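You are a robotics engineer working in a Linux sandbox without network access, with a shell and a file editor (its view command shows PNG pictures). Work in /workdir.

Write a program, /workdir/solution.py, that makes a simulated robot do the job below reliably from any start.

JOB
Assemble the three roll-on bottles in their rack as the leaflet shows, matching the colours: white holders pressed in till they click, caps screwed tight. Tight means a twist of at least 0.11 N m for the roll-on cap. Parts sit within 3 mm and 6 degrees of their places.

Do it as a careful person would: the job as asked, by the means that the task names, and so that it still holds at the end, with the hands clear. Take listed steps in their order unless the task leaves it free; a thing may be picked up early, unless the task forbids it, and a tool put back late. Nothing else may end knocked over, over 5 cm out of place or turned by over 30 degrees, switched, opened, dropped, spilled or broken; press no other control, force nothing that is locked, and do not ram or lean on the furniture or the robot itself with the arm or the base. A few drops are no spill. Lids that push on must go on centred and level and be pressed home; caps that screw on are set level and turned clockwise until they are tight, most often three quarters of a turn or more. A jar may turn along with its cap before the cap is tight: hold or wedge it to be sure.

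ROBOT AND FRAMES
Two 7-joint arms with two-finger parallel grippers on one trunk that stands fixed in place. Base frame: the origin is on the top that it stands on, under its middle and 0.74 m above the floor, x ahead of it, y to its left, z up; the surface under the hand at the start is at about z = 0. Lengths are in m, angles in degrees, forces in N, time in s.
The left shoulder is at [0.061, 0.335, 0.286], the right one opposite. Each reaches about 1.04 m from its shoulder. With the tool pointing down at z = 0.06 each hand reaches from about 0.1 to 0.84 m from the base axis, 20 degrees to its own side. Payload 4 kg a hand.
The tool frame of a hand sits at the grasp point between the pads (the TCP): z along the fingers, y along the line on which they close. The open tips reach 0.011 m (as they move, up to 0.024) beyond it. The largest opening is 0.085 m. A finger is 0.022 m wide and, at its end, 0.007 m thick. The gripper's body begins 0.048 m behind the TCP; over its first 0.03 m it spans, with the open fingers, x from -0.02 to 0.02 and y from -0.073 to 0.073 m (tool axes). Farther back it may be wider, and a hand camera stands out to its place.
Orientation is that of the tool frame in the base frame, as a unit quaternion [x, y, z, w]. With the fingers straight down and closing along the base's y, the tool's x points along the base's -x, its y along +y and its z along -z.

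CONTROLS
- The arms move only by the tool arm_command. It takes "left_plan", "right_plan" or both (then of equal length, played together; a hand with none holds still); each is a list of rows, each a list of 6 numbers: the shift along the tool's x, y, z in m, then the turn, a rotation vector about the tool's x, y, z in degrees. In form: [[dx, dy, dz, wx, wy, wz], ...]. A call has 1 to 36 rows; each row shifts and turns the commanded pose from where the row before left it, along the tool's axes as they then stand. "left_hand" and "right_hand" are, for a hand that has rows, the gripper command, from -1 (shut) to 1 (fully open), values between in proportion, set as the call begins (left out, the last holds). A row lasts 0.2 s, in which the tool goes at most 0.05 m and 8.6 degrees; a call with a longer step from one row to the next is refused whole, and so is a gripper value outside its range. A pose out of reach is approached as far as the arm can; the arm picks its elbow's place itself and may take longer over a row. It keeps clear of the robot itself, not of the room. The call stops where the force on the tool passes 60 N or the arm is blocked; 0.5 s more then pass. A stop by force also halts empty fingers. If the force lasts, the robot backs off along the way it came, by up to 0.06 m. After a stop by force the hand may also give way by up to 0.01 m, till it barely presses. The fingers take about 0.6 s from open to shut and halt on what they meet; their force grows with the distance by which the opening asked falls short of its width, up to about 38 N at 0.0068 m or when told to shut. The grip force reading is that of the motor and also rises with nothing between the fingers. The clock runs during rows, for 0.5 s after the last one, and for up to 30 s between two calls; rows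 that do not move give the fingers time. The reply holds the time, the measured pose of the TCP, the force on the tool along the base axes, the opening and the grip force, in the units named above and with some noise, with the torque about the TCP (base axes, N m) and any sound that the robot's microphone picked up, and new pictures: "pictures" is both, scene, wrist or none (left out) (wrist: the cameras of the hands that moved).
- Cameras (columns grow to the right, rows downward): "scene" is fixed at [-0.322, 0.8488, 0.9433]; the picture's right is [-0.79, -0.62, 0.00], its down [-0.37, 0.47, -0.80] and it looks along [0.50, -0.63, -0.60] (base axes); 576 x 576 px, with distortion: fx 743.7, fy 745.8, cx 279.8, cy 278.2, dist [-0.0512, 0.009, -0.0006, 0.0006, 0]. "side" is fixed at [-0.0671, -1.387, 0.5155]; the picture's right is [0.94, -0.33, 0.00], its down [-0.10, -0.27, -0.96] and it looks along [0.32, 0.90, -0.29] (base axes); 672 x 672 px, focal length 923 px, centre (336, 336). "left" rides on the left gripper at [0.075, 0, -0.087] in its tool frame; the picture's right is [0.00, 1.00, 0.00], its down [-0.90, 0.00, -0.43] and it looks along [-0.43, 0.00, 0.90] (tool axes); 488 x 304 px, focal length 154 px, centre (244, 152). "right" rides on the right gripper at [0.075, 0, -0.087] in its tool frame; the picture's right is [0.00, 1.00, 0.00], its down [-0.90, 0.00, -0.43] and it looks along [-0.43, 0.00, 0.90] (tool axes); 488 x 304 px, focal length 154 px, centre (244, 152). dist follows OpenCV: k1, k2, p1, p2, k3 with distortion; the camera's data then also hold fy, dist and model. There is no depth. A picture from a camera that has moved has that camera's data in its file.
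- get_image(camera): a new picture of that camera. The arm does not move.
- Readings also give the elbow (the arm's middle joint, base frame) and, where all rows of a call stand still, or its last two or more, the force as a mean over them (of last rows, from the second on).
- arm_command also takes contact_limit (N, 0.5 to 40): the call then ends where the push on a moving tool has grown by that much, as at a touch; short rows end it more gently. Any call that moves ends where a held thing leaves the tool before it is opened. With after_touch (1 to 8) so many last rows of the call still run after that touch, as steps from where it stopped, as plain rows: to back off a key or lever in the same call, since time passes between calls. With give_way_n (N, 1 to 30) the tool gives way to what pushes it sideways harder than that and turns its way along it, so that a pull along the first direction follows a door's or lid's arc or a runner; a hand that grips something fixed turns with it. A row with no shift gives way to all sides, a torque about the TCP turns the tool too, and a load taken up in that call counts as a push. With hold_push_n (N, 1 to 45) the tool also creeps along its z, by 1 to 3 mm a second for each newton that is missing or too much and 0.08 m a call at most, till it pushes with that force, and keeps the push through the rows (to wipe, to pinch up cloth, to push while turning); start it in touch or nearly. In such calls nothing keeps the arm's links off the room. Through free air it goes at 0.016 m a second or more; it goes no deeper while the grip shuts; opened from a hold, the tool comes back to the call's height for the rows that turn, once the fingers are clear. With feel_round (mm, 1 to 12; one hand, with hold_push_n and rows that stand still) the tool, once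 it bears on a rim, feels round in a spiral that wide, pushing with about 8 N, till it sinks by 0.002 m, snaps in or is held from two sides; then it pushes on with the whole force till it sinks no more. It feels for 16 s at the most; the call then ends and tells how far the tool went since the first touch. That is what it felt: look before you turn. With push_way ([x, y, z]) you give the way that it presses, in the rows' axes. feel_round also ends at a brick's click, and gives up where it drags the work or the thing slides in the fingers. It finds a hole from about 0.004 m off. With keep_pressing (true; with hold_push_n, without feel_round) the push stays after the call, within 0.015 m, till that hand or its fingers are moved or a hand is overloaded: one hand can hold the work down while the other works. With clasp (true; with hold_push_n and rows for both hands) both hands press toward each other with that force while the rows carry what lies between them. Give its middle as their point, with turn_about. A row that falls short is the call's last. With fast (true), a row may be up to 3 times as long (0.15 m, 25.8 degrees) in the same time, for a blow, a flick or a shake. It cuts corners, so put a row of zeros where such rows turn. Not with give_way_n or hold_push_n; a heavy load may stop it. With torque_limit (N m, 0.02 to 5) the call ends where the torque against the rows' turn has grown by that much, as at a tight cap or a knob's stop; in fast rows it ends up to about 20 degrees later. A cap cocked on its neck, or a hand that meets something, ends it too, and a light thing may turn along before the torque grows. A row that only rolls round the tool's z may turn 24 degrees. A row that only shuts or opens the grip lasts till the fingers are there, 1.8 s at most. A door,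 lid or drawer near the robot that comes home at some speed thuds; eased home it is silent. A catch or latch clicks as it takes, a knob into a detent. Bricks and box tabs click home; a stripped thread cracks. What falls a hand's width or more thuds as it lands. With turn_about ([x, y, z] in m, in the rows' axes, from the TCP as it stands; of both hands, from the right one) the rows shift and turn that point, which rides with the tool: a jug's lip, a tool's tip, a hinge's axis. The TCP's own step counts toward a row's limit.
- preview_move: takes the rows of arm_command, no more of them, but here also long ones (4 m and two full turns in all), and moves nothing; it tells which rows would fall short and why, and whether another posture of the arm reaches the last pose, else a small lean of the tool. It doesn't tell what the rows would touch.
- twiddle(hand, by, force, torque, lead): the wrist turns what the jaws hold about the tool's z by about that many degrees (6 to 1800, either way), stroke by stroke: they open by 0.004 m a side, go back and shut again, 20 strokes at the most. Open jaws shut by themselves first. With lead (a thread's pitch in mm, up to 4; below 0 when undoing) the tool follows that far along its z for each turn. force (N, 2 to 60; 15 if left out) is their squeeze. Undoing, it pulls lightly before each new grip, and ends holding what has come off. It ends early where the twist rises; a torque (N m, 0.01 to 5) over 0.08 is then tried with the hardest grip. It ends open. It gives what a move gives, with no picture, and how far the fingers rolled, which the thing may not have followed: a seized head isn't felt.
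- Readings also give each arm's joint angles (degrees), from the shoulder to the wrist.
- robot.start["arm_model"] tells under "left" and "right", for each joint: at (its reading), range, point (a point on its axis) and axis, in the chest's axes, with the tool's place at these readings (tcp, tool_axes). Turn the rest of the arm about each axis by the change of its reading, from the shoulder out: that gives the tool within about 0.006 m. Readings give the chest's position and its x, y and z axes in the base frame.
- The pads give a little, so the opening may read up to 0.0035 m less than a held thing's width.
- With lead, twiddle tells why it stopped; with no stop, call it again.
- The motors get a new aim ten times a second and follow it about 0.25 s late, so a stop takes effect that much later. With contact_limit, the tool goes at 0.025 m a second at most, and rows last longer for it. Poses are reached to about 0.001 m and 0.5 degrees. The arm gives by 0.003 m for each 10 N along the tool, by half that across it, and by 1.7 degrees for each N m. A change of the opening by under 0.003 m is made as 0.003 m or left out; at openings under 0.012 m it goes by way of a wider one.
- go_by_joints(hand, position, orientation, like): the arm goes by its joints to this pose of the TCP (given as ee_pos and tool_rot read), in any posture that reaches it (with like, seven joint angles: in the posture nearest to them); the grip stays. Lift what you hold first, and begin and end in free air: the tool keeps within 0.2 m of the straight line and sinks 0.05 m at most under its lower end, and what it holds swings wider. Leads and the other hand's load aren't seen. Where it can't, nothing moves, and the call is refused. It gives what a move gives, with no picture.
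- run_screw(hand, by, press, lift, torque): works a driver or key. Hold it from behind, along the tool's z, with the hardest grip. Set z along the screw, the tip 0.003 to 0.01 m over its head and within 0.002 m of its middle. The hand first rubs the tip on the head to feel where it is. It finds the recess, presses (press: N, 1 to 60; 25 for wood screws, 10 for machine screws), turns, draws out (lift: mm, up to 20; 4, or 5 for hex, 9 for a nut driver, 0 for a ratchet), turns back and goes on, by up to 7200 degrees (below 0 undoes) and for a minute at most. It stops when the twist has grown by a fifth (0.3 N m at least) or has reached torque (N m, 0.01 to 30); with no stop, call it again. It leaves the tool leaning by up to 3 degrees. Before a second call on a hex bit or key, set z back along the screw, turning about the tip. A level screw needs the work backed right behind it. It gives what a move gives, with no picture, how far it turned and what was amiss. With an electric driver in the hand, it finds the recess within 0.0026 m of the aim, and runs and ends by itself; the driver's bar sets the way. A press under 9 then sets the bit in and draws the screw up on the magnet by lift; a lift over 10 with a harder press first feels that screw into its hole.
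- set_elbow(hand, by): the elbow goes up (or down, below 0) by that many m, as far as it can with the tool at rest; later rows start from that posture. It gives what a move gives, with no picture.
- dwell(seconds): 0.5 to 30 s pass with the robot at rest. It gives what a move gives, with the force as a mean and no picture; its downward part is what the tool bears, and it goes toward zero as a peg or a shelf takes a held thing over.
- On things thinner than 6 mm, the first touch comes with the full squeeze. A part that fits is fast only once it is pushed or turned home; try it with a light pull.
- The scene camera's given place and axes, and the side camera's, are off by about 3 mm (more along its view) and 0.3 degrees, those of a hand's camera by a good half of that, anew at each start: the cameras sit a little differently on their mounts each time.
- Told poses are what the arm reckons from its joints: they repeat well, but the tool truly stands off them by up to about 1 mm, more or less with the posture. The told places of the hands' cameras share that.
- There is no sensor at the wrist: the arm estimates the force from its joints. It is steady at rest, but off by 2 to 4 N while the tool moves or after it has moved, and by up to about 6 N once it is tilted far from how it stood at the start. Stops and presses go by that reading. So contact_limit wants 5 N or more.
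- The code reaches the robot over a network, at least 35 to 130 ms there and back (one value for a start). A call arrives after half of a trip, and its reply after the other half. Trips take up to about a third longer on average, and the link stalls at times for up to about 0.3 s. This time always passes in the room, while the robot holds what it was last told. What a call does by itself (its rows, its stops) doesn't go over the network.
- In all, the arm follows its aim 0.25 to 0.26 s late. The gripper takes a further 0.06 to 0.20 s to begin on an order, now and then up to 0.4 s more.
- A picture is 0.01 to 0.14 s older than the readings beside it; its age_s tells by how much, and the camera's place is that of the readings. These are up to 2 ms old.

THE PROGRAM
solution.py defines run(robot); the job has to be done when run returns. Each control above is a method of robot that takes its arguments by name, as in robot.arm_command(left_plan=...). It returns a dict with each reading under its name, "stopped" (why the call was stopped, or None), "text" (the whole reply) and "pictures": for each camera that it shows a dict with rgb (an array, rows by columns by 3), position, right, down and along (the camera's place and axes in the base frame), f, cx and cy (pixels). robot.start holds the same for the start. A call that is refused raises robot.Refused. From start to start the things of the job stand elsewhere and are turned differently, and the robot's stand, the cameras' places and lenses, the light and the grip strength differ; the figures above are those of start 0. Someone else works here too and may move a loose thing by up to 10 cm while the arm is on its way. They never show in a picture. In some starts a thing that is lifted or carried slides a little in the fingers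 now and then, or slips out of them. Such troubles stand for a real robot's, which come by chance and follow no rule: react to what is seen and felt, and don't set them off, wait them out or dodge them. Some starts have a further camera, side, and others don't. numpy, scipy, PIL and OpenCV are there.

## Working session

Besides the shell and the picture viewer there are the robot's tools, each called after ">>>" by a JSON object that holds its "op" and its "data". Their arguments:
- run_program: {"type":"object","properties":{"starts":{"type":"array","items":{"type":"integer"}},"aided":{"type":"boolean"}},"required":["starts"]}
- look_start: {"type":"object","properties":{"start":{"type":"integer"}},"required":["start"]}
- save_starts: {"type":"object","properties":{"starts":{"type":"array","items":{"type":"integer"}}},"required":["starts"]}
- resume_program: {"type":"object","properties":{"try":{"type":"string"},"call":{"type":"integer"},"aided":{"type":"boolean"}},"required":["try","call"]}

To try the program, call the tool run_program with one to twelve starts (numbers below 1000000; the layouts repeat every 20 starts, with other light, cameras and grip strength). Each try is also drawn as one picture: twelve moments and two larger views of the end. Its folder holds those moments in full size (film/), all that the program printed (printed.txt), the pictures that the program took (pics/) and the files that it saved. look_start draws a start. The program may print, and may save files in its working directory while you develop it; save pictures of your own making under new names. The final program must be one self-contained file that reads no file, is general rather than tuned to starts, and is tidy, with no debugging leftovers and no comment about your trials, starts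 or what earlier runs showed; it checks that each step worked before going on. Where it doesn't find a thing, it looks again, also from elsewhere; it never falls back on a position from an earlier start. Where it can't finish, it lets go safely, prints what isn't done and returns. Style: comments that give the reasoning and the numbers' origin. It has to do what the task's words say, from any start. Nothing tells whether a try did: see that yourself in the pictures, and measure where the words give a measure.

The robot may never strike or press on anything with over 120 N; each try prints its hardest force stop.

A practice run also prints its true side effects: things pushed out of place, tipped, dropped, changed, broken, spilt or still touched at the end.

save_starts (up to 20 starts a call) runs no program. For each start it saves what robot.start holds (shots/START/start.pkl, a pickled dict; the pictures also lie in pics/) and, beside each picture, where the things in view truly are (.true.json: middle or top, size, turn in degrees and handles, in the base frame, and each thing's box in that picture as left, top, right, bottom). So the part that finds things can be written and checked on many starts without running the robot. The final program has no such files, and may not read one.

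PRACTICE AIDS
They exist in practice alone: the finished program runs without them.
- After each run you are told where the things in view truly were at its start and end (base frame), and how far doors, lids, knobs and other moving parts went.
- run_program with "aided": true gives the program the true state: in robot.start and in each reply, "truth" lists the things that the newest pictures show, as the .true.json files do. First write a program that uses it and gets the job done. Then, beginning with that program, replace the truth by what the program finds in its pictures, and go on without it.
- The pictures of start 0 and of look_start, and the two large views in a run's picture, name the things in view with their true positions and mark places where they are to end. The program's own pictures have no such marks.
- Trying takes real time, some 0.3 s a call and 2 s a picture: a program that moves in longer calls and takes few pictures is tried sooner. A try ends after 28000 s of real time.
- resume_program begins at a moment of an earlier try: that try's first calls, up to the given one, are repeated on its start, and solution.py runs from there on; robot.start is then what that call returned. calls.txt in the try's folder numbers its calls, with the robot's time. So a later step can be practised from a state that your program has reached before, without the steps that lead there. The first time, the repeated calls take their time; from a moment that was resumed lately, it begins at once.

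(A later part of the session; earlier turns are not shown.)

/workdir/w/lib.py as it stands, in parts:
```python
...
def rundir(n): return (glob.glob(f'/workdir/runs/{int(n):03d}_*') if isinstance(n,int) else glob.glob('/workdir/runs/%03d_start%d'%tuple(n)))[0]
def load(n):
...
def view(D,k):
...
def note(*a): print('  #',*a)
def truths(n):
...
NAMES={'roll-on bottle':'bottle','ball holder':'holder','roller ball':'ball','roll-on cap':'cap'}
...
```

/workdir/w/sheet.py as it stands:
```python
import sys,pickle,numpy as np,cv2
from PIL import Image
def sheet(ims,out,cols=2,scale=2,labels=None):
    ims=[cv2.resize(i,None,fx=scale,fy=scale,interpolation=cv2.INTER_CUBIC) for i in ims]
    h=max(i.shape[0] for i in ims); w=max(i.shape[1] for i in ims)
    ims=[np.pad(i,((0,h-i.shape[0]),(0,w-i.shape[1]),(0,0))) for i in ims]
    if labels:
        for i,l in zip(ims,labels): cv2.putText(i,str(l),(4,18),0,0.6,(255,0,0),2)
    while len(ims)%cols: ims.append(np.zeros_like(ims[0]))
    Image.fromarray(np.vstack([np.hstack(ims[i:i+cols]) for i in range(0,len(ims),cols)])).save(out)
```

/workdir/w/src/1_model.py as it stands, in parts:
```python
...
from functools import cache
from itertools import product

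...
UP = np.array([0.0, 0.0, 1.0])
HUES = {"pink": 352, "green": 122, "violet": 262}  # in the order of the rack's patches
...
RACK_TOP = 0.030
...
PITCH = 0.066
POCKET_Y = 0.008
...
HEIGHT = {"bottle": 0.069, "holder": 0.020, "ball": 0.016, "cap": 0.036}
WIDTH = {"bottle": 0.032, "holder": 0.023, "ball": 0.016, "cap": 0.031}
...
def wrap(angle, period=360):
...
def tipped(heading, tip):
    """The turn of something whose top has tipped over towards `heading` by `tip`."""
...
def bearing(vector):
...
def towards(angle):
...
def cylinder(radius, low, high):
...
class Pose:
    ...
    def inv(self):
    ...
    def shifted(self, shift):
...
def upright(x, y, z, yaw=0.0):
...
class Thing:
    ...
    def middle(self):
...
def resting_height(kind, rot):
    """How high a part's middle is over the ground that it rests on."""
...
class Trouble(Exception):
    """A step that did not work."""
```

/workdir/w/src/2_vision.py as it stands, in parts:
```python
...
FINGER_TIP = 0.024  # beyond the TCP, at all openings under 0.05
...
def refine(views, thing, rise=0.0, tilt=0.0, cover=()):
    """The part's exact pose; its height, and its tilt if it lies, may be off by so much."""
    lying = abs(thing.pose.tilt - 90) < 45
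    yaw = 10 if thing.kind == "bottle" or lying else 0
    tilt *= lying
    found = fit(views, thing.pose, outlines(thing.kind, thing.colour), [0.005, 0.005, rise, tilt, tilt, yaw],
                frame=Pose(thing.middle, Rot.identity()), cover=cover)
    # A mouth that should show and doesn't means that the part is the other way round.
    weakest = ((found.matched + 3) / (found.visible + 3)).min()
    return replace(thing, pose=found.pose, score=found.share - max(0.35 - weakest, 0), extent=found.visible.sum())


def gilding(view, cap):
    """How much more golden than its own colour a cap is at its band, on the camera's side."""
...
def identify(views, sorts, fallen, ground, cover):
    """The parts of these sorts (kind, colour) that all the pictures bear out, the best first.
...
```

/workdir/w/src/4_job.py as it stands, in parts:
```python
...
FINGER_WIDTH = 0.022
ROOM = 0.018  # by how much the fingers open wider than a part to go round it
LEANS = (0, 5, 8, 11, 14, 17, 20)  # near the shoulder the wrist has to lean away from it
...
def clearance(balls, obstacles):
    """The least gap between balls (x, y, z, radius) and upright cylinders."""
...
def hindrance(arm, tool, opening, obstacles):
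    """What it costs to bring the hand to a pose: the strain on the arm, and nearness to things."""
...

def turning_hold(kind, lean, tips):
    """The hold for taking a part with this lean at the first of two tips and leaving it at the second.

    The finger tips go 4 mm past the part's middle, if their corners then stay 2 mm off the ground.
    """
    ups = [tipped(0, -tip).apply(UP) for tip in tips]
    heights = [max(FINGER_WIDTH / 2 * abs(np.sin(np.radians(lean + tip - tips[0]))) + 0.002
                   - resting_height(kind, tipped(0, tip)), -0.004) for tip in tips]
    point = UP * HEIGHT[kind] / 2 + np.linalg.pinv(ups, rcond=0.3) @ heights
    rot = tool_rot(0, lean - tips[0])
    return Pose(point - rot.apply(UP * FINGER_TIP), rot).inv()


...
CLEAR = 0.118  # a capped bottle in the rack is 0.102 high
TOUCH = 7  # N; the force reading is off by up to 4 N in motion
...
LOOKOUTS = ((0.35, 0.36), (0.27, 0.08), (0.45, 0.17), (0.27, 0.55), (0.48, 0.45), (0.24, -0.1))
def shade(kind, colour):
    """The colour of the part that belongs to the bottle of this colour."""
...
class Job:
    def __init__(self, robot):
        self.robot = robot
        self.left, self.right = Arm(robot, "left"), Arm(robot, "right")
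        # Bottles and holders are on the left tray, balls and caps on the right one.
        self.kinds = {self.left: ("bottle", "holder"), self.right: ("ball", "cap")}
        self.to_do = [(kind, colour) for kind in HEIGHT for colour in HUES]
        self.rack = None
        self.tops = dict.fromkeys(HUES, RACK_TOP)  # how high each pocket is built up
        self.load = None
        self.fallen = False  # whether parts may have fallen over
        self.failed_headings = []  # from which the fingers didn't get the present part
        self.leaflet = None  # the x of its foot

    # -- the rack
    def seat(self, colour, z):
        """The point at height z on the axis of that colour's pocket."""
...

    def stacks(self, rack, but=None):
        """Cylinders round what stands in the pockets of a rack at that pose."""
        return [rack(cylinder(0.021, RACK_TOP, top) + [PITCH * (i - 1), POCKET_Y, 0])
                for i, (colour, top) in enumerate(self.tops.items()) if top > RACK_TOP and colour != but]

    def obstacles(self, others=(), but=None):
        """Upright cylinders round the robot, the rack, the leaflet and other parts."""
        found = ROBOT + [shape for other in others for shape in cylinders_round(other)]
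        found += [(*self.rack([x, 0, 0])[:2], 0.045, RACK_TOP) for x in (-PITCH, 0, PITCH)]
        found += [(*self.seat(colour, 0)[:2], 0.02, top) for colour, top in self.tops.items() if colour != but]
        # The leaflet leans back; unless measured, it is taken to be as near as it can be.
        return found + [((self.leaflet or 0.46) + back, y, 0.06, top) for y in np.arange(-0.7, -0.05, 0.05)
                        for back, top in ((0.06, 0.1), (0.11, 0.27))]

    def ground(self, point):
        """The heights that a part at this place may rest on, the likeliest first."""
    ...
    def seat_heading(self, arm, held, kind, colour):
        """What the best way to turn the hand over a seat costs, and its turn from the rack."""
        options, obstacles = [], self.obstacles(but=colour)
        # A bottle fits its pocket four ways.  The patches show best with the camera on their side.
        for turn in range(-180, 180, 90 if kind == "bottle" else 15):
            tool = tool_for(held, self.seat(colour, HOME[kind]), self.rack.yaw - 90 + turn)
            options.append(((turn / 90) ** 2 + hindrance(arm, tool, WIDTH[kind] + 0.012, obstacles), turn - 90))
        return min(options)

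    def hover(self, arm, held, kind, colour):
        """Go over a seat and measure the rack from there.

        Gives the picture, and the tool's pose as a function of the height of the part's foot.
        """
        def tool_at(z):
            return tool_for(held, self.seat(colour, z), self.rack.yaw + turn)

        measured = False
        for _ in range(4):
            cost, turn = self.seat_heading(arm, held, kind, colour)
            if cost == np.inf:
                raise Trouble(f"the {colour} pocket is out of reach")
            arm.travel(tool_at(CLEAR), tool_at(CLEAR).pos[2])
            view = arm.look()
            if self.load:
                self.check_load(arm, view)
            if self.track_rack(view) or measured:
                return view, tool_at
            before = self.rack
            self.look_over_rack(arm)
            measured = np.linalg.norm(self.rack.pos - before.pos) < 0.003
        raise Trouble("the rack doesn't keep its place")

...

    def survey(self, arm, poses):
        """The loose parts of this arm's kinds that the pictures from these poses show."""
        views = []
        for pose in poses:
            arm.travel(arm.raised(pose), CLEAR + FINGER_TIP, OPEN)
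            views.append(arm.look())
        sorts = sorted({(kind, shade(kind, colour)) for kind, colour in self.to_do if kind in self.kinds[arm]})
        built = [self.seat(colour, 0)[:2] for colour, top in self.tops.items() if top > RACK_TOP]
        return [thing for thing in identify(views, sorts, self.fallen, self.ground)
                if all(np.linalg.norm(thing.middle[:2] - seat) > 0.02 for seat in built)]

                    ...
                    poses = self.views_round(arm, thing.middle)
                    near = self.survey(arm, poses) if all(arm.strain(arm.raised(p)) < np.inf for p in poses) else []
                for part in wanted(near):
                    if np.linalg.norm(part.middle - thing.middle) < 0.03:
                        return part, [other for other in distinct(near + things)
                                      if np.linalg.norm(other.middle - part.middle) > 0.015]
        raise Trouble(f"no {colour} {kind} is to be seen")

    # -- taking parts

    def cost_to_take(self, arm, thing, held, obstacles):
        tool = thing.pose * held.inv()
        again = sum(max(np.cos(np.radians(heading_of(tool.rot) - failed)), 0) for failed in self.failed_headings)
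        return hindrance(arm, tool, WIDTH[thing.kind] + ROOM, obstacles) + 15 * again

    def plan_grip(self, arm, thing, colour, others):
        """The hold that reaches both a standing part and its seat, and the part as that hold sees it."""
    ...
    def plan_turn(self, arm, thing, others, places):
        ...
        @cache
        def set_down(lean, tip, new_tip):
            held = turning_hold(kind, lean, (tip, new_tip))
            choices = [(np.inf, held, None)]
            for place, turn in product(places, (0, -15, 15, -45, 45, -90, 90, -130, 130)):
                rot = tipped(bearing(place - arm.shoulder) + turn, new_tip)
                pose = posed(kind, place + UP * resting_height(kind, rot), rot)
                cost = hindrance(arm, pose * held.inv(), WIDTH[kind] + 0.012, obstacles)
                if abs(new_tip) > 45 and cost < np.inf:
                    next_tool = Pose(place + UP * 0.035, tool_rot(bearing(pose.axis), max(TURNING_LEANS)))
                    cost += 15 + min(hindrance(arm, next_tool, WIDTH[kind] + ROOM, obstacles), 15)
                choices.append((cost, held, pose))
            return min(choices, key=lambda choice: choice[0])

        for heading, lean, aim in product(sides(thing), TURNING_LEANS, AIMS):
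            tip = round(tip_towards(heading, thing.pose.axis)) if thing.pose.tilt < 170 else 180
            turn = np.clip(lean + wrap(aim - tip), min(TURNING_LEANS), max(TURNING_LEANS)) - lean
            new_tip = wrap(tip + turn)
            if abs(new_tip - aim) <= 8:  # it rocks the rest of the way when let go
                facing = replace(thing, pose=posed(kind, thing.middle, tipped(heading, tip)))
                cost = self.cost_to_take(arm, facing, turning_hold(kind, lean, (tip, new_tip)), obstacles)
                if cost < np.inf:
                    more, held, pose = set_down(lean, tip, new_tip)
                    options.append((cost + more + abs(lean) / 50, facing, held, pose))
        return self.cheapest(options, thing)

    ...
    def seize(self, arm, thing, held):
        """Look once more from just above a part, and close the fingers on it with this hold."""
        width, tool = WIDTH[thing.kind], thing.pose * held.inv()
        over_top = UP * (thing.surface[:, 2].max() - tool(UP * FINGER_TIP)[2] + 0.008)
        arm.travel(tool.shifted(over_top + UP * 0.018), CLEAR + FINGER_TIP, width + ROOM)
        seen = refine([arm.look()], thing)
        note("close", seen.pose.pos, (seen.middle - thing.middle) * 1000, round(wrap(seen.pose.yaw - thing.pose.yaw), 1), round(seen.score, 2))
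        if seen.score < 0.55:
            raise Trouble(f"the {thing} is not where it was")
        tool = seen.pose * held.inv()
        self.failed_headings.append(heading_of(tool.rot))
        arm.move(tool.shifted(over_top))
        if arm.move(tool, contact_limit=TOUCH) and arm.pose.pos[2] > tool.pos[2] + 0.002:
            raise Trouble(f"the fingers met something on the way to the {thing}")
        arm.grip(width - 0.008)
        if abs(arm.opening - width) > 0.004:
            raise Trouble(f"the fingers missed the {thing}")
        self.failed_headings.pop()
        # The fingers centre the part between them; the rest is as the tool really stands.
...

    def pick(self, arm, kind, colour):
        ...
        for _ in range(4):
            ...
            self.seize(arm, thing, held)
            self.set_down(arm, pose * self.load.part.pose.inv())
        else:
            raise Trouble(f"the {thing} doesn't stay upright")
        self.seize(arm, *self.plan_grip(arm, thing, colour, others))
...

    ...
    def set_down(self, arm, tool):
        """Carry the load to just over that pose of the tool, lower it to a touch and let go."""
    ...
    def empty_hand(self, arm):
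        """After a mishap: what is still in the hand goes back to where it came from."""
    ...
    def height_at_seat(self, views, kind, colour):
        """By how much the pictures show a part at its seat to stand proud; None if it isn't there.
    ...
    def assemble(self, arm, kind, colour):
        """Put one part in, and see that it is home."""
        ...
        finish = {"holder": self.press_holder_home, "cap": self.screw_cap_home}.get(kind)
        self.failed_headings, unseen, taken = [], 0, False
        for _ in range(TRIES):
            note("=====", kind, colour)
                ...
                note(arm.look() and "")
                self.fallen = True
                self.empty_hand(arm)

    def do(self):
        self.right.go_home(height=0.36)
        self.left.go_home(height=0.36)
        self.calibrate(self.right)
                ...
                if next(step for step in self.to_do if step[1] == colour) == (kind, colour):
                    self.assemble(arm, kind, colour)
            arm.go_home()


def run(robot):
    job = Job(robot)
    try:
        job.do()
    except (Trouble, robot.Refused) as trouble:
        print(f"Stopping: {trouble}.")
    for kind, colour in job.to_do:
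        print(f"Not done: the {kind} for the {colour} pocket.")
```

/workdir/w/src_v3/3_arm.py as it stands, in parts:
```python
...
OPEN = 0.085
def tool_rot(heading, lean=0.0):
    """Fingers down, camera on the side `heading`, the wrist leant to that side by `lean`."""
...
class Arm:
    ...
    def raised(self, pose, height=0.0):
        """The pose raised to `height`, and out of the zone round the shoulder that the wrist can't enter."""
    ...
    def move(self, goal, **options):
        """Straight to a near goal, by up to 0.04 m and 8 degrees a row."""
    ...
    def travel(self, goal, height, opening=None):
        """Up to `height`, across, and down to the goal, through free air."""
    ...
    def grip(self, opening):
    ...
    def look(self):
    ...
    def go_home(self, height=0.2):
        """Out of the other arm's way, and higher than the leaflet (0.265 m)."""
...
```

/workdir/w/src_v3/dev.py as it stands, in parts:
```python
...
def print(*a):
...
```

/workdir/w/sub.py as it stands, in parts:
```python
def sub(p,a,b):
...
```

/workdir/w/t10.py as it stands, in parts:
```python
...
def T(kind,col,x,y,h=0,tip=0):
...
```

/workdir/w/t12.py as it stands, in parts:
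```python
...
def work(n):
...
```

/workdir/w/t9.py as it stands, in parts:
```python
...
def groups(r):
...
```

```bash
cd /workdir/w && cat src/dev.py src/chaos.py && cat sub.py mis.sh sumlog.sh lib.py t12.py
```

```text
# ---- development logging
import pickle, re
np.set_printoptions(precision=4, suppress=True, linewidth=200)
_N = [0]
import builtins
def print(*a):
    with open("log.txt", "a") as f: builtins.print(*a, file=f)
    if not str(a[0]).startswith(" "): builtins.print(*a)
_look = Arm.look
def _logged_look(self):
    reply = self.robot.get_image(camera=self.side)
    picture = reply["pictures"][self.side]
    _truth(self, reply)
    _N[0] += 1
    with open("views.pkl", "ab") as f:
        pickle.dump((_N[0], self.side, picture, self.pose.pos, self.pose.rot.as_quat(), self.opening,
                     self.mount.pos, self.mount.rot.as_quat()), f)
    print(f"    [view {_N[0]} {self.side}]")
    return View(picture, self.pose, self.opening, self.mount)
Arm.look = _logged_look
_take = Arm.take
_C = [0]
def _logged_take(self, reply):
    _take(self, reply)
    extra = [l for l in reply["text"].split("\n") if not re.match(r"(left_|right_|chest|t:|left joints allow|right joints allow|truth)", l)]
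    p = self.pose
    print(f"      {reply['t']:.1f} {self.side[0]} {p.pos*1000} h{heading_of(p.rot):.1f} l{180-p.tilt:.1f} w{self.opening*1000:.1f} g{self.reading('grip_force')} F{self.reading('force')} T{self.reading('torque')[2]} q{np.round(self.reading('joint angles')).astype(int)}", " | ".join(extra))
    return reply
Arm.take = _logged_take
def note(*a): print("  #", *a)
import time as _time
_run = run
def run(robot):
    t0 = _time.time()
    try: _run(robot)
    finally: print("real", round(_time.time() - t0), "cpu", round(_time.process_time()))

_last = {}
def _truth(arm, reply):
    """aided runs only: log what truly is in the hand, and tilted things"""
    T = reply.get("truth") or []
    with open("truth.pkl", "ab") as f: pickle.dump((_N[0] + 1, T), f)
    for t in T:
        if "centre" not in t: continue
        local = arm.pose.inv()(t["centre"])
        if np.linalg.norm(local - [0, 0, 0.02]) < 0.02 or t.get("tilt", 0) > 3 and "ball" != t["name"][-4:]:
            print("  @", t["name"], t["centre"], "tool", (local * 1000).round(1), "tilt", t.get("tilt"), "yaw", t.get("yaw"))
# ---- chaos: parts are let go during the carry, or aimed aside
_pick, _hover = Job.pick, Job.hover
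_state = {}
def _chaos(J):
    if not _state:
        rng = np.random.default_rng(int(J.robot.start["left_ee_pos"][0] * 1e4) + SEED)
        _state["rng"] = rng
        _state["drop"] = {(k, list(HUES)[rng.integers(3)]) for k in HEIGHT}
        _state["aside"] = {(k, list(HUES)[rng.integers(3)]) for k in HEIGHT if k != "ball"}
    return _state
def _chaos_pick(self, arm, kind, colour):
    _pick(self, arm, kind, colour)
    S = _chaos(self)
    if (kind, colour) in S["drop"]:
        S["drop"].remove((kind, colour))
        share = min(1, max(0, S["rng"].uniform(-0.1, 1.1)))
        held = self.load.part.pose
        end = tool_for(held, self.seat(colour, CLEAR), self.rack.yaw + self.seat_heading(arm, held, kind, colour)[1])
        start = arm.aim
        turn = (start.rot.inv() * end.rot).as_rotvec()
        pos = start.pos + (end.pos - start.pos) * share; pos[2] = end.pos[2]
        try: arm.travel(arm.raised(Pose(pos, start.rot * Rot.from_rotvec(turn * share))), pos[2])
        except Trouble: pass
        print("DROP", kind, colour, round(share, 2), arm.pose.pos)
        v = S["rng"].normal(0, 1, 3) * [0.01, 0.01, 0]
        arm.follow([arm.aim.shifted(v * k) for k in (1, 2, 3)], opening=arm.opening + 0.01)
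        arm.grip(WIDTH[kind] - 0.008)
        raise Trouble("dropped")
def _chaos_hover(self, arm, held, kind, colour):
    view, tool_at = _hover(self, arm, held, kind, colour)
    S = _chaos(self)
    if self.load and (kind, colour) in S["aside"]:
        S["aside"].remove((kind, colour))
        off = towards(S["rng"].uniform(0, 360)) * S["rng"].uniform(0.0015, 0.0035)
        print("ASIDE", kind, colour, off * 1000)
        return view, lambda z: tool_at(z).shifted(off)
    return view, tool_at
Job.pick, Job.hover = _chaos_pick, _chaos_hover
SEED = 0
def sub(p,a,b):
    p={'J':'src/4_job.py','V':'src/2_vision.py','M':'src/1_model.py','A':'src/3_arm.py'}.get(p,p)
    s=open(p).read(); assert s.count(a)==1,(s.count(a),a); open(p,'w').write(s.replace(a,b))
#!/bin/bash
for d in "$@"; do echo "== $d"; grep -E "DROP|ASIDE|Mishap|Standing|Stopping|Couldn|Not done|Traceback|Error|^real" /workdir/runs/$d/log.txt | cut -c1-200; done
#!/bin/bash
# brief log of a try
grep -E "^  # (=====|close|in hand|foot|pressed|twist|at seat|calib|plan|bare)|DROP|ASIDE|Mishap|Standing|Stopping|Couldn|Not done|Traceback|Error|heard|rolled|^real|  @" /workdir/runs/$1/log.txt | sed 's/np.float64//g' | cut -c1-${2:-170}
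import sys,pickle,glob,numpy as np,cv2,types
from sheet import sheet
src=''.join(open(f).read() for f in sorted(glob.glob('/workdir/w/src/[0-9]*.py')))
exec(compile(src,'sol','exec'),globals())
np.set_printoptions(precision=4,suppress=True,linewidth=200)
def rundir(n): return (glob.glob(f'/workdir/runs/{int(n):03d}_*') if isinstance(n,int) else glob.glob('/workdir/runs/%03d_start%d'%tuple(n)))[0]
def load(n):
    out={}
    with open(rundir(n)+'/views.pkl','rb') as f:
        while True:
            try: k,side,pic,p,q,w,mp,mq=pickle.load(f)
            except EOFError: break
            out[k]=(side,pic,Pose(p,Rot.from_quat(q)),w,Pose(mp,Rot.from_quat(mq)))
    for side in ('left','right'):
        ks=[k for k in out if out[k][0]==side]
        if ks and np.linalg.norm(out[ks[0]][4].pos)<.02:
            cam=told_pose(out[ks[0]][1]); m=Pose(out[ks[0]][2].pos,cam.rot).inv()*cam
            vs=[View(*out[k][1:4],m) for k in ks[:5]]
            r=spot_rack(vs[0]); r=fit(vs[:1],r,outlines('rack',None),[.005,.005,0,0,0,4]).pose
            f=fit(vs,r,outlines('rack',None),[.005,.005,0,0,0,4],mount_spread=[.002]*3+[.25]*3)
            print('recal',side,f.pose.pos,round(f.pose.yaw,2),f.share,f.mount.pos)
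            for k in ks: out[k]=out[k][:4]+(f.mount,)
    return out
def view(D,k):
    v=View(*D[k][1:]); v.raw=D[k][1]['rgb']; v.side=D[k][0]; return v
def show(n,ks,crop=(90,240,164,324),cols=4,scale=2.6,out='/workdir/w/z.png'):
    D=load(n); sheet([D[k][1]['rgb'][crop[0]:crop[1],crop[2]:crop[3]] for k in ks],out,cols,scale,ks)
def overlay(v,items,crop=None,s=4):
    im=cv2.resize(v.raw,None,fx=s,fy=s,interpolation=cv2.INTER_CUBIC)
    for pose,shape in items:
        for o in shape:
            P,_=outline_samples(v,pose,o)
            for p in v.project(pose(P)) if len(P) else []: cv2.circle(im,tuple(np.int32((p+.5)*s)),1,(255,255,0),-1)
    return im if crop is None else im[crop[0]*s:crop[1]*s,crop[2]*s:crop[3]*s]
def note(*a): print('  #',*a)
def truths(n):
    out={}
    with open(rundir(n)+'/truth.pkl','rb') as f:
        while True:
            try: k,T=pickle.load(f)
            except EOFError: break
            out[k]=T
    return out
NAMES={'roll-on bottle':'bottle','ball holder':'holder','roller ball':'ball','roll-on cap':'cap'}
def inhand(n):
    """(k, view, kind, colour, true pose, first) for each in-hand picture"""
    import re
    D=load(n); T=truths(n); out=[]; k=None; first=True
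    for l in open(sorted(glob.glob(rundir(n)+'/[lp][or]*.txt'))[0]):
        m=re.search(r'===== (\w+) (\w+)',l)
        if m: kind,col=m.groups(); first=True
        m=re.search(r'\[view (\d+)',l)
        if m: k=int(m.group(1))
        if '# in hand' in l:
            v=view(D,k)
            c=[t for t in T[k] if NAMES.get(t['name'])==kind]
            t=min(c,key=lambda t:np.linalg.norm(np.array(t['centre'])-v.tool([0,0,.02])))
            p=np.array(t['centre'])-UP*HEIGHT[kind]/2
            out.append((k,v,kind,'white' if kind=='holder' else col,upright(*p,heading_of(v.tool.rot)),first)); first=False
    return out
# offline check of identify on all logged surveys with truth
from lib import *
import re,lib,time
from multiprocessing import Pool
ALL=[]
def nt(tag,L): ALL[:]=L
lib.note=nt
def pairs(n):
    L=open(sorted(glob.glob(rundir(n)+'/[lp][or]*.txt'))[0]).read().split('\n'); ks=[]; out=[]; tops=dict.fromkeys(HUES,RACK_TOP); rack=None; cur=None; mis=False
    for l in L:
        m=re.search(r'\[view (\d+)',l)
        if m: ks.append(int(m.group(1)))
        m=re.search(r'===== (\w+) (\w+)',l)
        if m: cur=m.groups()
        if 'Mishap' in l: mis=True
        if l.startswith('  # all') and mis and 'no ' not in l: out.append((ks[-2:],cur))
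    return out
def work(n):
    D=load(n); T=truths(n); res=[]; seen=set()
    for ks,cur in pairs(n):
        vs=[view(D,k) for k in ks]; tr=T[ks[0]]+T[ks[1]]
        racks=[t for k in sorted(T) if k<=ks[1] for t in T[k] if t['name']=='capping rack']
        J=Job.__new__(Job); J.rack=upright(*racks[-1]['centre'][:2],0,racks[-1]['yaw']); J.tops=dict.fromkeys(HUES,RACK_TOP)
        parts=[t for t in tr if t['name'] in NAMES]
        loose=[]
        for t in parts:
            c=[c for c in HUES if np.linalg.norm(J.seat(c,0)[:2]-t['centre'][:2])<.005]
            if c: J.tops[c[0]]=max(J.tops[c[0]],t['centre'][2]+HEIGHT[NAMES[t['name']]]/2)
            elif t['centre'] not in [a['centre'] for a in loose]: loose.append(t)
        key=(tuple(np.round(vs[0].tool.pos,2)),tuple(sorted(tuple(np.round(t['centre'],2)) for t in loose)))
        if key in seen: continue
        seen.add(key)
        kinds=('bottle','holder') if vs[0].side=='left' else ('ball','cap')
        sorts=sorted({(k,shade(k,c)) for k in kinds for c in HUES}); t0=time.time()
        found=identify(vs,sorts,True,J.ground,J.stacks(J.rack)); dt=time.time()-t0
        near=vs[0].tool.pos[2]<.2; mid=(vs[0].tool.pos+vs[1].tool.pos)/2
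        for t in loose:
            k=NAMES[t['name']]; d=np.linalg.norm(np.array(t['centre'])[:2]-mid[:2])
            if k not in kinds or d>(.05 if near else .17): continue
            m=[f for f in found if np.linalg.norm(f.middle-t['centre'])<.012]
            tt=0 if k=='ball' else t.get('tilt',0)
            ok=m and m[0].kind==k and abs(m[0].pose.tilt-tt)<25
            riv=sorted([(a[2],a[4],a[5]) for a in ALL if np.linalg.norm(np.array(a[1])/1000-t['centre'])<.02],key=lambda a:-a[2])[:3]
            res.append((n,ks,'near' if near else 'far','OK' if ok else 'BAD',k,t['centre'],tt,riv,round(dt,1)))
        for f in found:
            if all(np.linalg.norm(f.middle-t['centre'])>.012 for t in loose): res.append((n,ks,'near' if near else 'far','FALSE',str(f),f.middle.round(3).tolist(),round(f.pose.tilt),[(round(f.score,2),round((f.score-.45)*f.extent))],0))
    return res
if __name__=='__main__':
    runs=[eval(a) for a in sys.argv[1:]]
    with Pool(8) as p: R=sum(p.map(work,runs),[])
    pickle.dump(R,open('t12.pkl','wb'))
    from collections import Counter
    print(Counter((r[2],r[3]) for r in R), 'max time',max(r[-1] for r in R))
    for r in R:
        if r[3]=='BAD' or r[3]=='OK' and r[2]=='near' and len(r[7])>1 and r[7][1][2]>.6*r[7][0][2]: print(*r[:-1])
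    for r in sorted([r for r in R if r[3]=='FALSE'],key=lambda r:-r[7][0][1])[:14]: print(*r[:-1])
```

```bash
cd /workdir/w && cp -r src src_v4 && cat > e1.py <<'EOF'
from sub import sub
# vision: lying tilt range
sub('V','''    weakest = ((found.matched + 3) / (found.visible + 3)).min()
    return replace(thing, pose=found.pose, score=found.share - max(0.35 - weakest, 0), extent=found.visible.sum())
''','''    weakest = ((found.matched + 3) / (found.visible + 3)).min()
    can_rest = not lying or abs(found.pose.tilt - 90) < 32
    return replace(thing, pose=found.pose, score=can_rest * (found.share - max(0.35 - weakest, 0)),
                   extent=found.visible.sum())
''')
sub('J','''    def stacks(self, rack, but=None):
        """Cylinders round what stands in the pockets of a rack at that pose."""
        return [rack(cylinder(0.021, RACK_TOP, top) + [PITCH * (i - 1), POCKET_Y, 0])
''','''    def stacks(self, rack, but=None, higher=0.0):
        """Cylinders round what stands in the pockets of a rack at that pose."""
        return [rack(cylinder(0.021, RACK_TOP, top + higher) + [PITCH * (i - 1), POCKET_Y, 0])
''')
sub('J','''        self.leaflet = None  # the x of its foot
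''','''        self.leaflet = None  # the x of its foot, once measured
''')
sub('J','''        # The leaflet leans back; unless measured, it is taken to be as near as it can be.
        return found + [((self.leaflet or 0.46) + back, y, 0.06, top) for y in np.arange(-0.7, -0.05, 0.05)
                        for back, top in ((0.06, 0.1), (0.11, 0.27))]
''','''        return found + self.leaflet_shapes()

    def leaflet_shapes(self):
        """The leaflet leans back, behind the right tray; unless measured, it is taken to be right behind it."""
        return [((self.leaflet or 0.46) + back, y, 0.06, top) for y in np.arange(-0.7, -0.05, 0.05)
                for back, top in ((0.06, 0.1), (0.11, 0.27), (0.17, 0.27))]
''')
a=open('src/4_job.py').read()
i=a.index('    def survey(self, arm, poses):'); j=a.index('    # -- taking parts')
a=a[:i]+'''    def pictures(self, arm, poses):
        views = []
        for pose in poses:
            arm.travel(arm.raised(pose), CLEAR + FINGER_TIP, OPEN)
            views.append(arm.look())
        return views

    def views_round(self, arm, point):
        """Two pictures of a place from near by, from sides as far apart as arm and room allow."""
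        obstacles, choices = self.obstacles(), []
        for twist in range(-170, 180, 20):
            heading = bearing(point - arm.shoulder) + twist
            pose = arm.raised(Pose(point * [1, 1, 0] + towards(heading) * 0.045 + UP * 0.15, tool_rot(heading)))
            choices.append((hindrance(arm, pose, OPEN, obstacles), twist, pose))
        cost, *poses = min(((first[0] + second[0] + max(140 - abs(wrap(first[1] - second[1])), 0) / 5,
                             first[2], second[2]) for first, second in combinations(choices, 2)),
                           key=lambda option: option[0])
        note("round", round(cost, 1))
        if cost > 40:
            raise Trouble("there is no room to look from near by")
        return self.pictures(arm, poses)

    def loose_parts(self, arm, views):
        """The parts of this arm's kinds that the pictures show, but not in the rack or drawn in the leaflet."""
        sorts = sorted({(kind, shade(kind, colour)) for kind, colour in self.to_do if kind in self.kinds[arm]})
        things = identify(views, sorts, self.fallen, self.ground, self.stacks(self.rack, higher=0.02))
        return [thing for thing in things if clearance(np.r_[thing.middle, 0][None], self.leaflet_shapes()) > -0.03]

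    def examine(self, arm, point):
        """The parts round a place; only from near by does it show how they rest."""
        try:
            return self.loose_parts(arm, self.views_round(arm, point))
        except (Trouble, self.robot.Refused) as trouble:
            print(f"Looking elsewhere: {trouble}.")
            return []

    def sightings(self, arm, sort, last_place):
        """One place after the other where such a part may be, with the parts that are seen round it."""
        if last_place is not None:
            yield last_place, self.examine(arm, last_place)
        for x, y in LOOKOUTS:
            poses = [Pose(np.array([x, (y + aside) * arm.sign, 0.27]), tool_rot(0)) for aside in (-0.08, 0.08)]
            things = self.loose_parts(arm, self.pictures(arm, poses))
            caps = [thing.middle[0] for thing in things if thing.kind == "cap"]
            if self.leaflet is None and len(caps) == len(HUES):
                self.leaflet = np.median(caps) + 0.095  # it stands 0.1 m behind their row
            for thing in things:
                if (thing.kind, thing.colour) == sort:
                    yield thing.middle, self.examine(arm, thing.middle) if self.fallen else things

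    def find(self, arm, sort, last_place):
        """Gives a part of that kind and colour, and the others round it."""
        for place, things in self.sightings(arm, sort, last_place):
            for part in sorted(things, key=lambda thing: np.linalg.norm(thing.middle - place)):
                if (part.kind, part.colour) == sort and np.linalg.norm((part.middle - place)[:2]) < 0.05:
                    return part, [other for other in things if other is not part]
        raise Lost(f"no {sort[1]} {sort[0]} is to be seen")

'''+a[j:]
open('src/4_job.py','w').write(a)
sub('M','from itertools import product','from itertools import combinations, product')
sub('M','''    """A step that did not work."""
''','''    """A step that did not work."""


class Lost(Trouble):
    """A part was not found from anywhere."""
''')
sub('J','''        for _ in range(4):
            thing, others = self.find(arm, kind, shade(kind, colour))
''','''        place = None
        for _ in range(4):
            thing, others = self.find(arm, (kind, shade(kind, colour)), place)
''')
sub('J','''            self.set_down(arm, pose * self.load.part.pose.inv())
''','''            self.set_down(arm, pose * self.load.part.pose.inv())
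            place = replace(thing, pose=pose).middle
''')
sub('J','''        views = []
        for pose in self.views_round(arm, self.seat(colour, 0)):
            arm.travel(arm.raised(pose), CLEAR + FINGER_TIP, OPEN)
            views.append(arm.look())
        return self.height_at_seat(views, kind, colour)
''','''        return self.height_at_seat(self.views_round(arm, self.seat(colour, 0)), kind, colour)
''')
# shifted turning holds
sub('J','''def turning_hold(kind, lean, tips):
    """The hold for taking a part with this lean at the first of two tips and leaving it at the second.

    The finger tips go 4 mm past the part's middle, if their corners then stay 2 mm off the ground.
    """
    ups = [tipped(0, -tip).apply(UP) for tip in tips]
    heights = [max(FINGER_WIDTH / 2 * abs(np.sin(np.radians(lean + tip - tips[0]))) + 0.002
                   - resting_height(kind, tipped(0, tip)), -0.004) for tip in tips]
    point = UP * HEIGHT[kind] / 2 + np.linalg.pinv(ups, rcond=0.3) @ heights
''','''def turning_hold(kind, lean, tips, share):
    """The hold for taking a part with this lean at the first of two tips and leaving it at the second.

    The finger tips go 4 mm past its axis at this share of its height, if their corners then stay
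    2 mm off the ground.
    """
    ups = np.array([tipped(0, -tip).apply(UP) for tip in tips])
    lowest = [FINGER_WIDTH / 2 * abs(np.sin(np.radians(lean + tip - tips[0]))) + 0.002
              - resting_height(kind, tipped(0, tip)) for tip in tips]
    heights = np.maximum(lowest - ups[:, 2] * HEIGHT[kind] * (share - 0.5), -0.004)
    point = UP * HEIGHT[kind] * share + np.linalg.pinv(ups, rcond=0.3) @ heights
''')
sub('J','''        def set_down(lean, tip, new_tip):
            held = turning_hold(kind, lean, (tip, new_tip))
''','''        def set_down(lean, tip, new_tip, share):
            held = turning_hold(kind, lean, (tip, new_tip), share)
''')
sub('J','''                cost = self.cost_to_take(arm, facing, turning_hold(kind, lean, (tip, new_tip)), obstacles)
                if cost < np.inf:
                    more, held, pose = set_down(lean, tip, new_tip)
''','''                # Off its middle there may be more room beside it.
                cost, share = min((self.cost_to_take(arm, facing, turning_hold(kind, lean, (tip, new_tip), share),
                                                     obstacles) + 10 * abs(share - 0.5), share)
                                  for share in (0.3, 0.5, 0.7))
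                if cost < np.inf:
                    more, held, pose = set_down(lean, tip, new_tip, share)
''')
sub('J','ROOM = 0.018  # by how much','ROOM = 0.012  # by how much')
sub('J','''CLEAR + FINGER_TIP, width + ROOM)
''','''CLEAR + FINGER_TIP, width + 0.02)
''')
sub('J','''        arm.move(tool.shifted(over_top))
        if arm.move(tool, contact_limit=TOUCH) and arm.pose.pos[2] > tool.pos[2] + 0.002:
''','''        arm.move(tool.shifted(over_top), opening=width + ROOM)
        if arm.move(tool, contact_limit=TOUCH) and arm.pose.pos[2] > tool.pos[2] + 0.0025:
''')
sub('J','hindrance(arm, tool, WIDTH[kind] + 0.012, obstacles), turn','hindrance(arm, tool, WIDTH[kind] + ROOM, obstacles), turn')
sub('J','hindrance(arm, pose * held.inv(), WIDTH[kind] + 0.012, obstacles)','hindrance(arm, pose * held.inv(), WIDTH[kind] + ROOM, obstacles)')
sub('J','''        self.failed_headings, unseen, taken = [], 0, False
''','''        self.failed_headings, searches, taken = [], 0, False
''')
sub('J','''                self.fallen = True
                self.empty_hand(arm)
''','''                self.fallen = True
                self.empty_hand(arm)
                searches += isinstance(trouble, Lost)
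                if searches == 3:
                    return
''')
sub('J','''                    self.assemble(arm, kind, colour)
            arm.go_home()
''','''                    self.assemble(arm, kind, colour)
            arm.go_home()

    def withdraw(self):
        """After a stop: the hands let go and get clear."""
        for arm in self.kinds:
            try:
                arm.grip(min(arm.opening + ROOM, OPEN))
                arm.go_home()
            except (Trouble, self.robot.Refused) as trouble:
                print(f"The {arm.side} arm stays where it is: {trouble}.")
''')
sub('J','''        print(f"Stopping: {trouble}.")
''','''        print(f"Stopping: {trouble}.")
        job.withdraw()
''')
EOF
python3 e1.py && ./build.sh dev && sed -i 's/found=identify(vs,sorts,True,J.ground,J.stacks(J.rack))/J.leaflet=None; found=[t for t in identify(vs,sorts,True,J.ground,J.stacks(J.rack,higher=.02)) if clearance(np.r_[t.middle,0][None],J.leaflet_shapes())>-.03]/; s/Pool(8)/Pool(2)/' t12.py && cat t9.py && ls ../runs ../shots/0 ../shots/0/pics
```

```text
from lib import *
import re,time,lib
def groups(r):
    out=[]
    for l in open(f'/workdir/runs/{r}/printed.txt'):
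        if '# closeups' in l: out.append([eval(l.split('closeups')[1])])
        m=re.search(r'\[view (\d+)',l)
        if m and out and len(out[-1])<4: out[-1].append(int(m.group(1)))
    return out
ALL=[]
def nt(tag,L): ALL[:]=L
lib.note=nt
def test(D,ks,kind,c,tilt):
    sorts={(kind,shade(kind,c)) for c in HUES}
    identify([view(D,k) for k in ks],sorts,True,lambda p:(TRAY_FLOOR,0.))
    print(kind,c,tilt,[(a[2],float(a[4])) for a in sorted(ALL,key=lambda a:-a[4]) if np.linalg.norm(np.array(a[1])/1000-c)<.02][:4], 'others',sorted([float(a[4]) for a in ALL if np.linalg.norm(np.array(a[1])/1000-c)>.02])[::-1][:6])
if __name__=='__main__':
  for n in ((17,3),(17,4)):
    D=load(n)
    for g in groups('%03d_start%d'%n):
        t=g[0]; kind=NAMES[t['name']]
        if kind in sys.argv[1:]: test(D,(g[1],g[3]),kind,t['centre'],t['tilt'])
  D=load((18,5))
  for ks in ((65,66),(67,68),(100,101),(102,103)): test(D,ks,'holder',[.392,.238,.01],0)
../runs:
002_start0
003_start0
004_start0
005_start0
006_start0
007_start0
008_start0
009_start0
010_start1
010_start7
011_start1
011_start7
012_start1
012_start7
013_start1
014_start1
015_start1
016_start2
016_start3
016_start4
016_start5
017_start3
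017_start4
018_start3
018_start5
018_start6
018_start8
019_start8
020_start10
020_start11
020_start12
020_start13
020_start14
020_start9

../shots/0:
pics
start.pkl

../shots/0/pics:
000_left.json
000_left.png
000_left.true.json
000_right.json
000_right.png
000_right.true.json
000_scene.json
000_scene.png
000_scene.true.json
000_side.json
000_side.png
000_side.true.json
```

```bash
cd /workdir/w && cat t10.py t11.py | head -60; cat > t13.py <<'EOF'
# offline: nominal (non-fallen) first surveys, seat scores, in-hand checks on all logged runs with truth
from lib import *
import re,lib,time
from multiprocessing import Pool
ALL=[]
def nt(tag,*L): ALL[:]=L
lib.note=nt
def events(n):
    L=open(sorted(glob.glob(rundir(n)+'/[lp][or]*.txt'))[0]).read().split('\n'); ks=[]; out=[]; cur=None
    for l in L:
        m=re.search(r'\[view (\d+)',l)
        if m: ks.append(int(m.group(1)))
        m=re.search(r'===== (\w+) (\w+)',l)
        if m: cur=m.groups()
        for tag in ('all','at seat','close','in hand','rack'):
            if l.startswith('  # '+tag): out.append((tag,ks[-2:],cur,l))
    return out
def job(T,k):
    racks=[t for j in sorted(T) if j<=k for t in T[j] if t['name']=='capping rack']
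    J=Job.__new__(Job); J.rack=upright(*racks[-1]['centre'][:2],0,racks[-1]['yaw']); J.tops=dict.fromkeys(HUES,RACK_TOP); J.leaflet=None; J.load=None
    return J
def work(n):
    D=load(n); T=truths(n); res=[]; done=set()
    for tag,ks,cur,l in events(n):
        vs=[view(D,k) for k in ks]; J=job(T,ks[1]); parts=[t for t in T[ks[0]]+T[ks[1]] if t['name'] in NAMES]
        if tag=='all' and vs[0].tool.pos[2]>.2 and cur not in done and cur[1]=='pink' and cur[0] in('bottle','ball'):
            done.add(cur); kinds=('bottle','holder') if vs[0].side=='left' else ('ball','cap')
            sorts=sorted({(k,shade(k,c)) for k in kinds for c in HUES}); t0=time.time()
            found=identify(vs,sorts,False,J.ground,[]); dt=time.time()-t0
            loose={tuple(t['centre']):t for t in parts if NAMES[t['name']] in kinds}
            s=[]
            for c,t in sorted(loose.items(),key=lambda a:a[1]['name']):
                m=[f for f in found if np.linalg.norm(f.middle-c)<.008 and f.kind==NAMES[t['name']]]
                s.append(NAMES[t['name']][:2]+(' %.2f/%.1f'%(m[0].score,np.linalg.norm(m[0].middle-c)*1000) if m else ' MISS'))
            s+=['FALSE %s %s %.2f'%(f,f.middle.round(2),f.score) for f in found if all(np.linalg.norm(f.middle-c)>.008 for c in loose)]
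            res.append((n,'survey',round(dt,1),*s))
        if tag in('at seat','rack') and cur[0]=='holder' and 'SEAT' in sys.argv:
            pass
    return res
if __name__=='__main__':
    runs=[eval(a) for a in sys.argv[1:]]
    with Pool(2) as p:
        for R in p.imap(work,runs):
            for r in R: print(*r)
EOF
OMP_NUM_THREADS=1 python3 t13.py "(18,3)" "(18,5)" "(18,6)" "(18,8)" "(20,9)" "(20,10)" "(20,11)" "(20,12)" "(20,13)" "(20,14)"
```

```text
from lib import *
import time
s=pickle.load(open('/workdir/shots/3/start.pkl','rb'))
R=types.SimpleNamespace(start=s)
J=Job(R); J.rack=upright(.173,.017,0,-60)
def T(kind,col,x,y,h=0,tip=0):
    r=tipped(h,tip); return Thing(kind,col,posed(kind,np.array([x,y,.005+resting_height(kind,r)]),r))
from t8 import fk
def desc(arm,tool): h=heading_of(tool.rot); return f"h{h:.0f} l{tip_towards(h,-tool.axis):.0f} {tool.pos.round(2)} q{arm.joints(tool).round().astype(int)}"
def path(arm,*tools):
    out=''
    qs=[arm.joints(p) for p in arm.way_out(tools[1],.18)+arm.way_out(tools[2],.18)[::-1]]
    for a,b in zip(qs,qs[1:]):
        P=np.array([fk(arm.side,a+(b-a)*t).pos for t in np.linspace(0,1,15)]); L=P[0]+np.linspace(0,1,30)[:,None]*(P[-1]-P[0])
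        out+=f" [dev {np.linalg.norm(P[:,None]-L,axis=2).min(1).max():.2f} z {P[:,2].min():.2f} x {P[:,0].max():.2f}]"
    return out
for arm,kind,others,places,xy in ((J.left,'bottle',[T('bottle','green',.429,.266),T('bottle','violet',.394,.406),T('holder','white',.278,.377),T('holder','white',.295,.307),T('holder','white',.312,.238)],[[.411,.336,.005]],(.36,.33)),
   (J.left,'holder',[T('holder','white',.278,.377),T('holder','white',.312,.238)],[[.411,.336,.005],[.429,.266,.005],[.295,.307,.005]],(.27,.31)),
   (J.right,'cap',[T('cap','green',.363,-.273),T('cap','violet',.36,-.417)],[[.361,-.345,.005]],(.40,-.34))):
    J.flat_places=[np.array(p) for p in places]
    for h,tip in [(h,LYING[kind]) for h in range(0,360,60)]+[(0,180),(30,106)]:
        th=T(kind,'pink',*xy,h,tip); t0=time.time()
        try:
            f,held,pose=J.plan_turn(arm,th,others,[np.array([x,y,0]) for x in np.arange(.38,.55,.02) for y in (0,.02) if .46<np.hypot(x-.06,y-.33*arm.sign)<.56][::2])
            print(kind,h,tip,'pick',desc(arm,f.pose*held.inv()),'| put',desc(arm,pose*held.inv()),'tilt',round(pose.tilt),round(time.time()-t0,1),path(arm,Pose(th.middle*[1,1,0]+UP*.15,tool_rot(110)),f.pose*held.inv(),pose*held.inv(),Pose(np.array([.35,.28*arm.sign,.27]),tool_rot(0))))
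        except Trouble as e: print(kind,h,tip,e)
from lib import *
import lib
lib.note=lambda *a: OUT.append(a[1:])
for n in [(18,5),(18,3),(18,6),(18,8),(16,2)]:
    OUT=[]
    for k,v,kind,col,pose,first in inhand(n):
        if kind!='holder': continue
        part=Thing(kind,col,v.tool.inv()*pose)
        lie_in_hand(v,part); lie_in_hand(v,Thing(kind,col,part.pose.shifted(UP*-.005)))
    print(n,[(float(a),b) for a,b in OUT[::2]],'\n    ',[(float(a),b) for a,b in OUT[1::2]])
(18, 3) survey 2.6 ho 0.76/0.5 ho 0.77/0.5 ho 0.79/1.5 bo 0.93/1.3 bo 0.94/1.1 bo 0.81/0.8 FALSE white holder [ 0.08 -0.42  0.02] 0.67
(18, 3) survey 1.2 ca 1.00/0.5 ca 0.99/0.6 ca 0.93/0.9 ba 1.00/1.7 ba 1.00/1.6 ba 1.00/1.0 FALSE green ball [ 0.16 -0.01  0.04] 0.69 FALSE pink cap [0.11 0.15 0.02] 0.57 FALSE pink ball [0.12 0.05 0.04] 0.67 FALSE violet ball [ 0.19 -0.06  0.04] 0.63
(18, 5) survey 2.6 ho 0.85/2.2 ho 0.83/1.3 ho 0.78/0.8 bo 0.88/1.3 bo 0.83/1.2 bo 0.82/1.0
(18, 5) survey 1.1 ca 0.97/0.7 ca 1.00/1.3 ca 0.95/0.9 ba 1.00/0.7 ba 1.00/1.8 ba 1.00/1.4
(18, 6) survey 2.3 ho 0.81/0.8 ho 0.78/0.3 ho 0.78/0.5 bo 0.85/0.8 bo 0.88/0.9 bo 0.77/0.7
(18, 6) survey 1.2 ca 1.00/0.9 ca 0.98/1.0 ca 1.00/0.6 ba 1.00/0.1 ba 1.00/0.7 ba 1.00/0.6 FALSE green ball [0.2  0.03 0.04] 0.62
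(18, 8) survey 2.3 ho 0.84/0.9 ho 0.86/1.4 ho 0.89/1.5 bo 0.96/1.9 bo 0.90/1.8 bo 0.91/1.8
(18, 8) survey 0.5 ca 1.00/0.8 ca 1.00/0.1 ca 1.00/0.6 ba 1.00/0.3 ba 1.00/0.3 ba 1.00/0.5
(20, 9) survey 3.3 ho 0.78/1.3 ho 0.74/0.8 ho 0.78/0.3 bo 0.84/0.6 bo 0.87/0.6 bo 0.79/0.7
(20, 9) survey 1.1 ca 1.03/0.6 ca 1.03/1.1 ca 0.95/0.6 ba 0.86/0.5 ba 0.98/0.8 ba 1.00/1.4 FALSE pink cap [0.18 0.1  0.05] 0.72 FALSE green cap [0.2  0.06 0.05] 0.63 FALSE pink ball [0.16 0.06 0.04] 0.69 FALSE violet ball [ 0.23 -0.05  0.04] 0.68 FALSE green ball [0.2  0.01 0.04] 0.65
(20, 10) survey 3.6 ho 0.83/0.7 ho 0.87/0.9 ho 0.90/1.0 bo 0.82/0.6 bo 0.84/0.7 bo 0.82/0.5
(20, 10) survey 1.1 ca 1.01/1.7 ca 1.03/1.0 ca 0.97/0.8 ba 0.95/0.4 ba 1.00/0.5 ba 1.00/0.8 FALSE violet ball [0.19 0.06 0.04] 0.71
(20, 11) survey 2.6 ho 0.86/0.6 ho 0.82/1.0 ho 0.87/0.5 bo 0.88/0.9 bo 0.89/1.0 bo 0.90/1.2
(20, 11) survey 1.2 ca 1.00/0.3 ca 0.99/0.2 ca 1.00/0.3 ba 1.00/0.8 ba 1.00/1.1 ba 1.00/0.4 FALSE green ball [0.25 0.09 0.04] 0.77
(20, 12) survey 2.7 ho 0.59/2.4 ho 0.57/2.3 ho 0.61/2.1 bo 0.72/2.3 bo 0.80/2.4 bo 0.82/2.7
(20, 12) survey 1.2 ca 0.82/0.7 ca 0.93/0.7 ca 1.00/2.3 ba 0.88/2.1 ba 0.87/1.7 ba 1.00/1.6 FALSE pink cap [0.23 0.01 0.05] 0.66 FALSE green cap [0.2  0.1  0.05] 0.64 FALSE violet ball [0.22 0.14 0.04] 0.71 FALSE green ball [0.24 0.08 0.04] 0.69 FALSE pink ball [0.26 0.02 0.04] 0.59
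(20, 13) survey 2.9 ho 0.93/0.7 ho 0.86/0.5 ho 0.92/0.6 bo 0.93/0.5 bo 0.92/0.6 bo 0.93/0.5 FALSE white holder [ 0.07 -0.43  0.02] 0.58
(20, 13) survey 0.5 ca 0.98/1.5 ca 1.01/0.2 ca 0.99/0.8 ba 0.95/0.6 ba 1.00/0.3 ba 1.00/1.2
(20, 14) survey 3.3 ho 0.89/1.0 ho 0.83/0.5 ho 0.87/0.2 bo 0.97/1.1 bo 0.89/0.7 bo 0.83/0.5 FALSE white holder [ 0.07 -0.42  0.02] 0.67
(20, 14) survey 1.1 ca 0.97/0.8 ca 0.97/0.6 ca 0.98/1.4 ba 1.00/1.7 ba 1.00/0.8 ba 1.00/1.3 FALSE violet cap [ 0.26 -0.03  0.05] 0.58 FALSE pink cap [ 0.15 -0.11  0.05] 0.70
```

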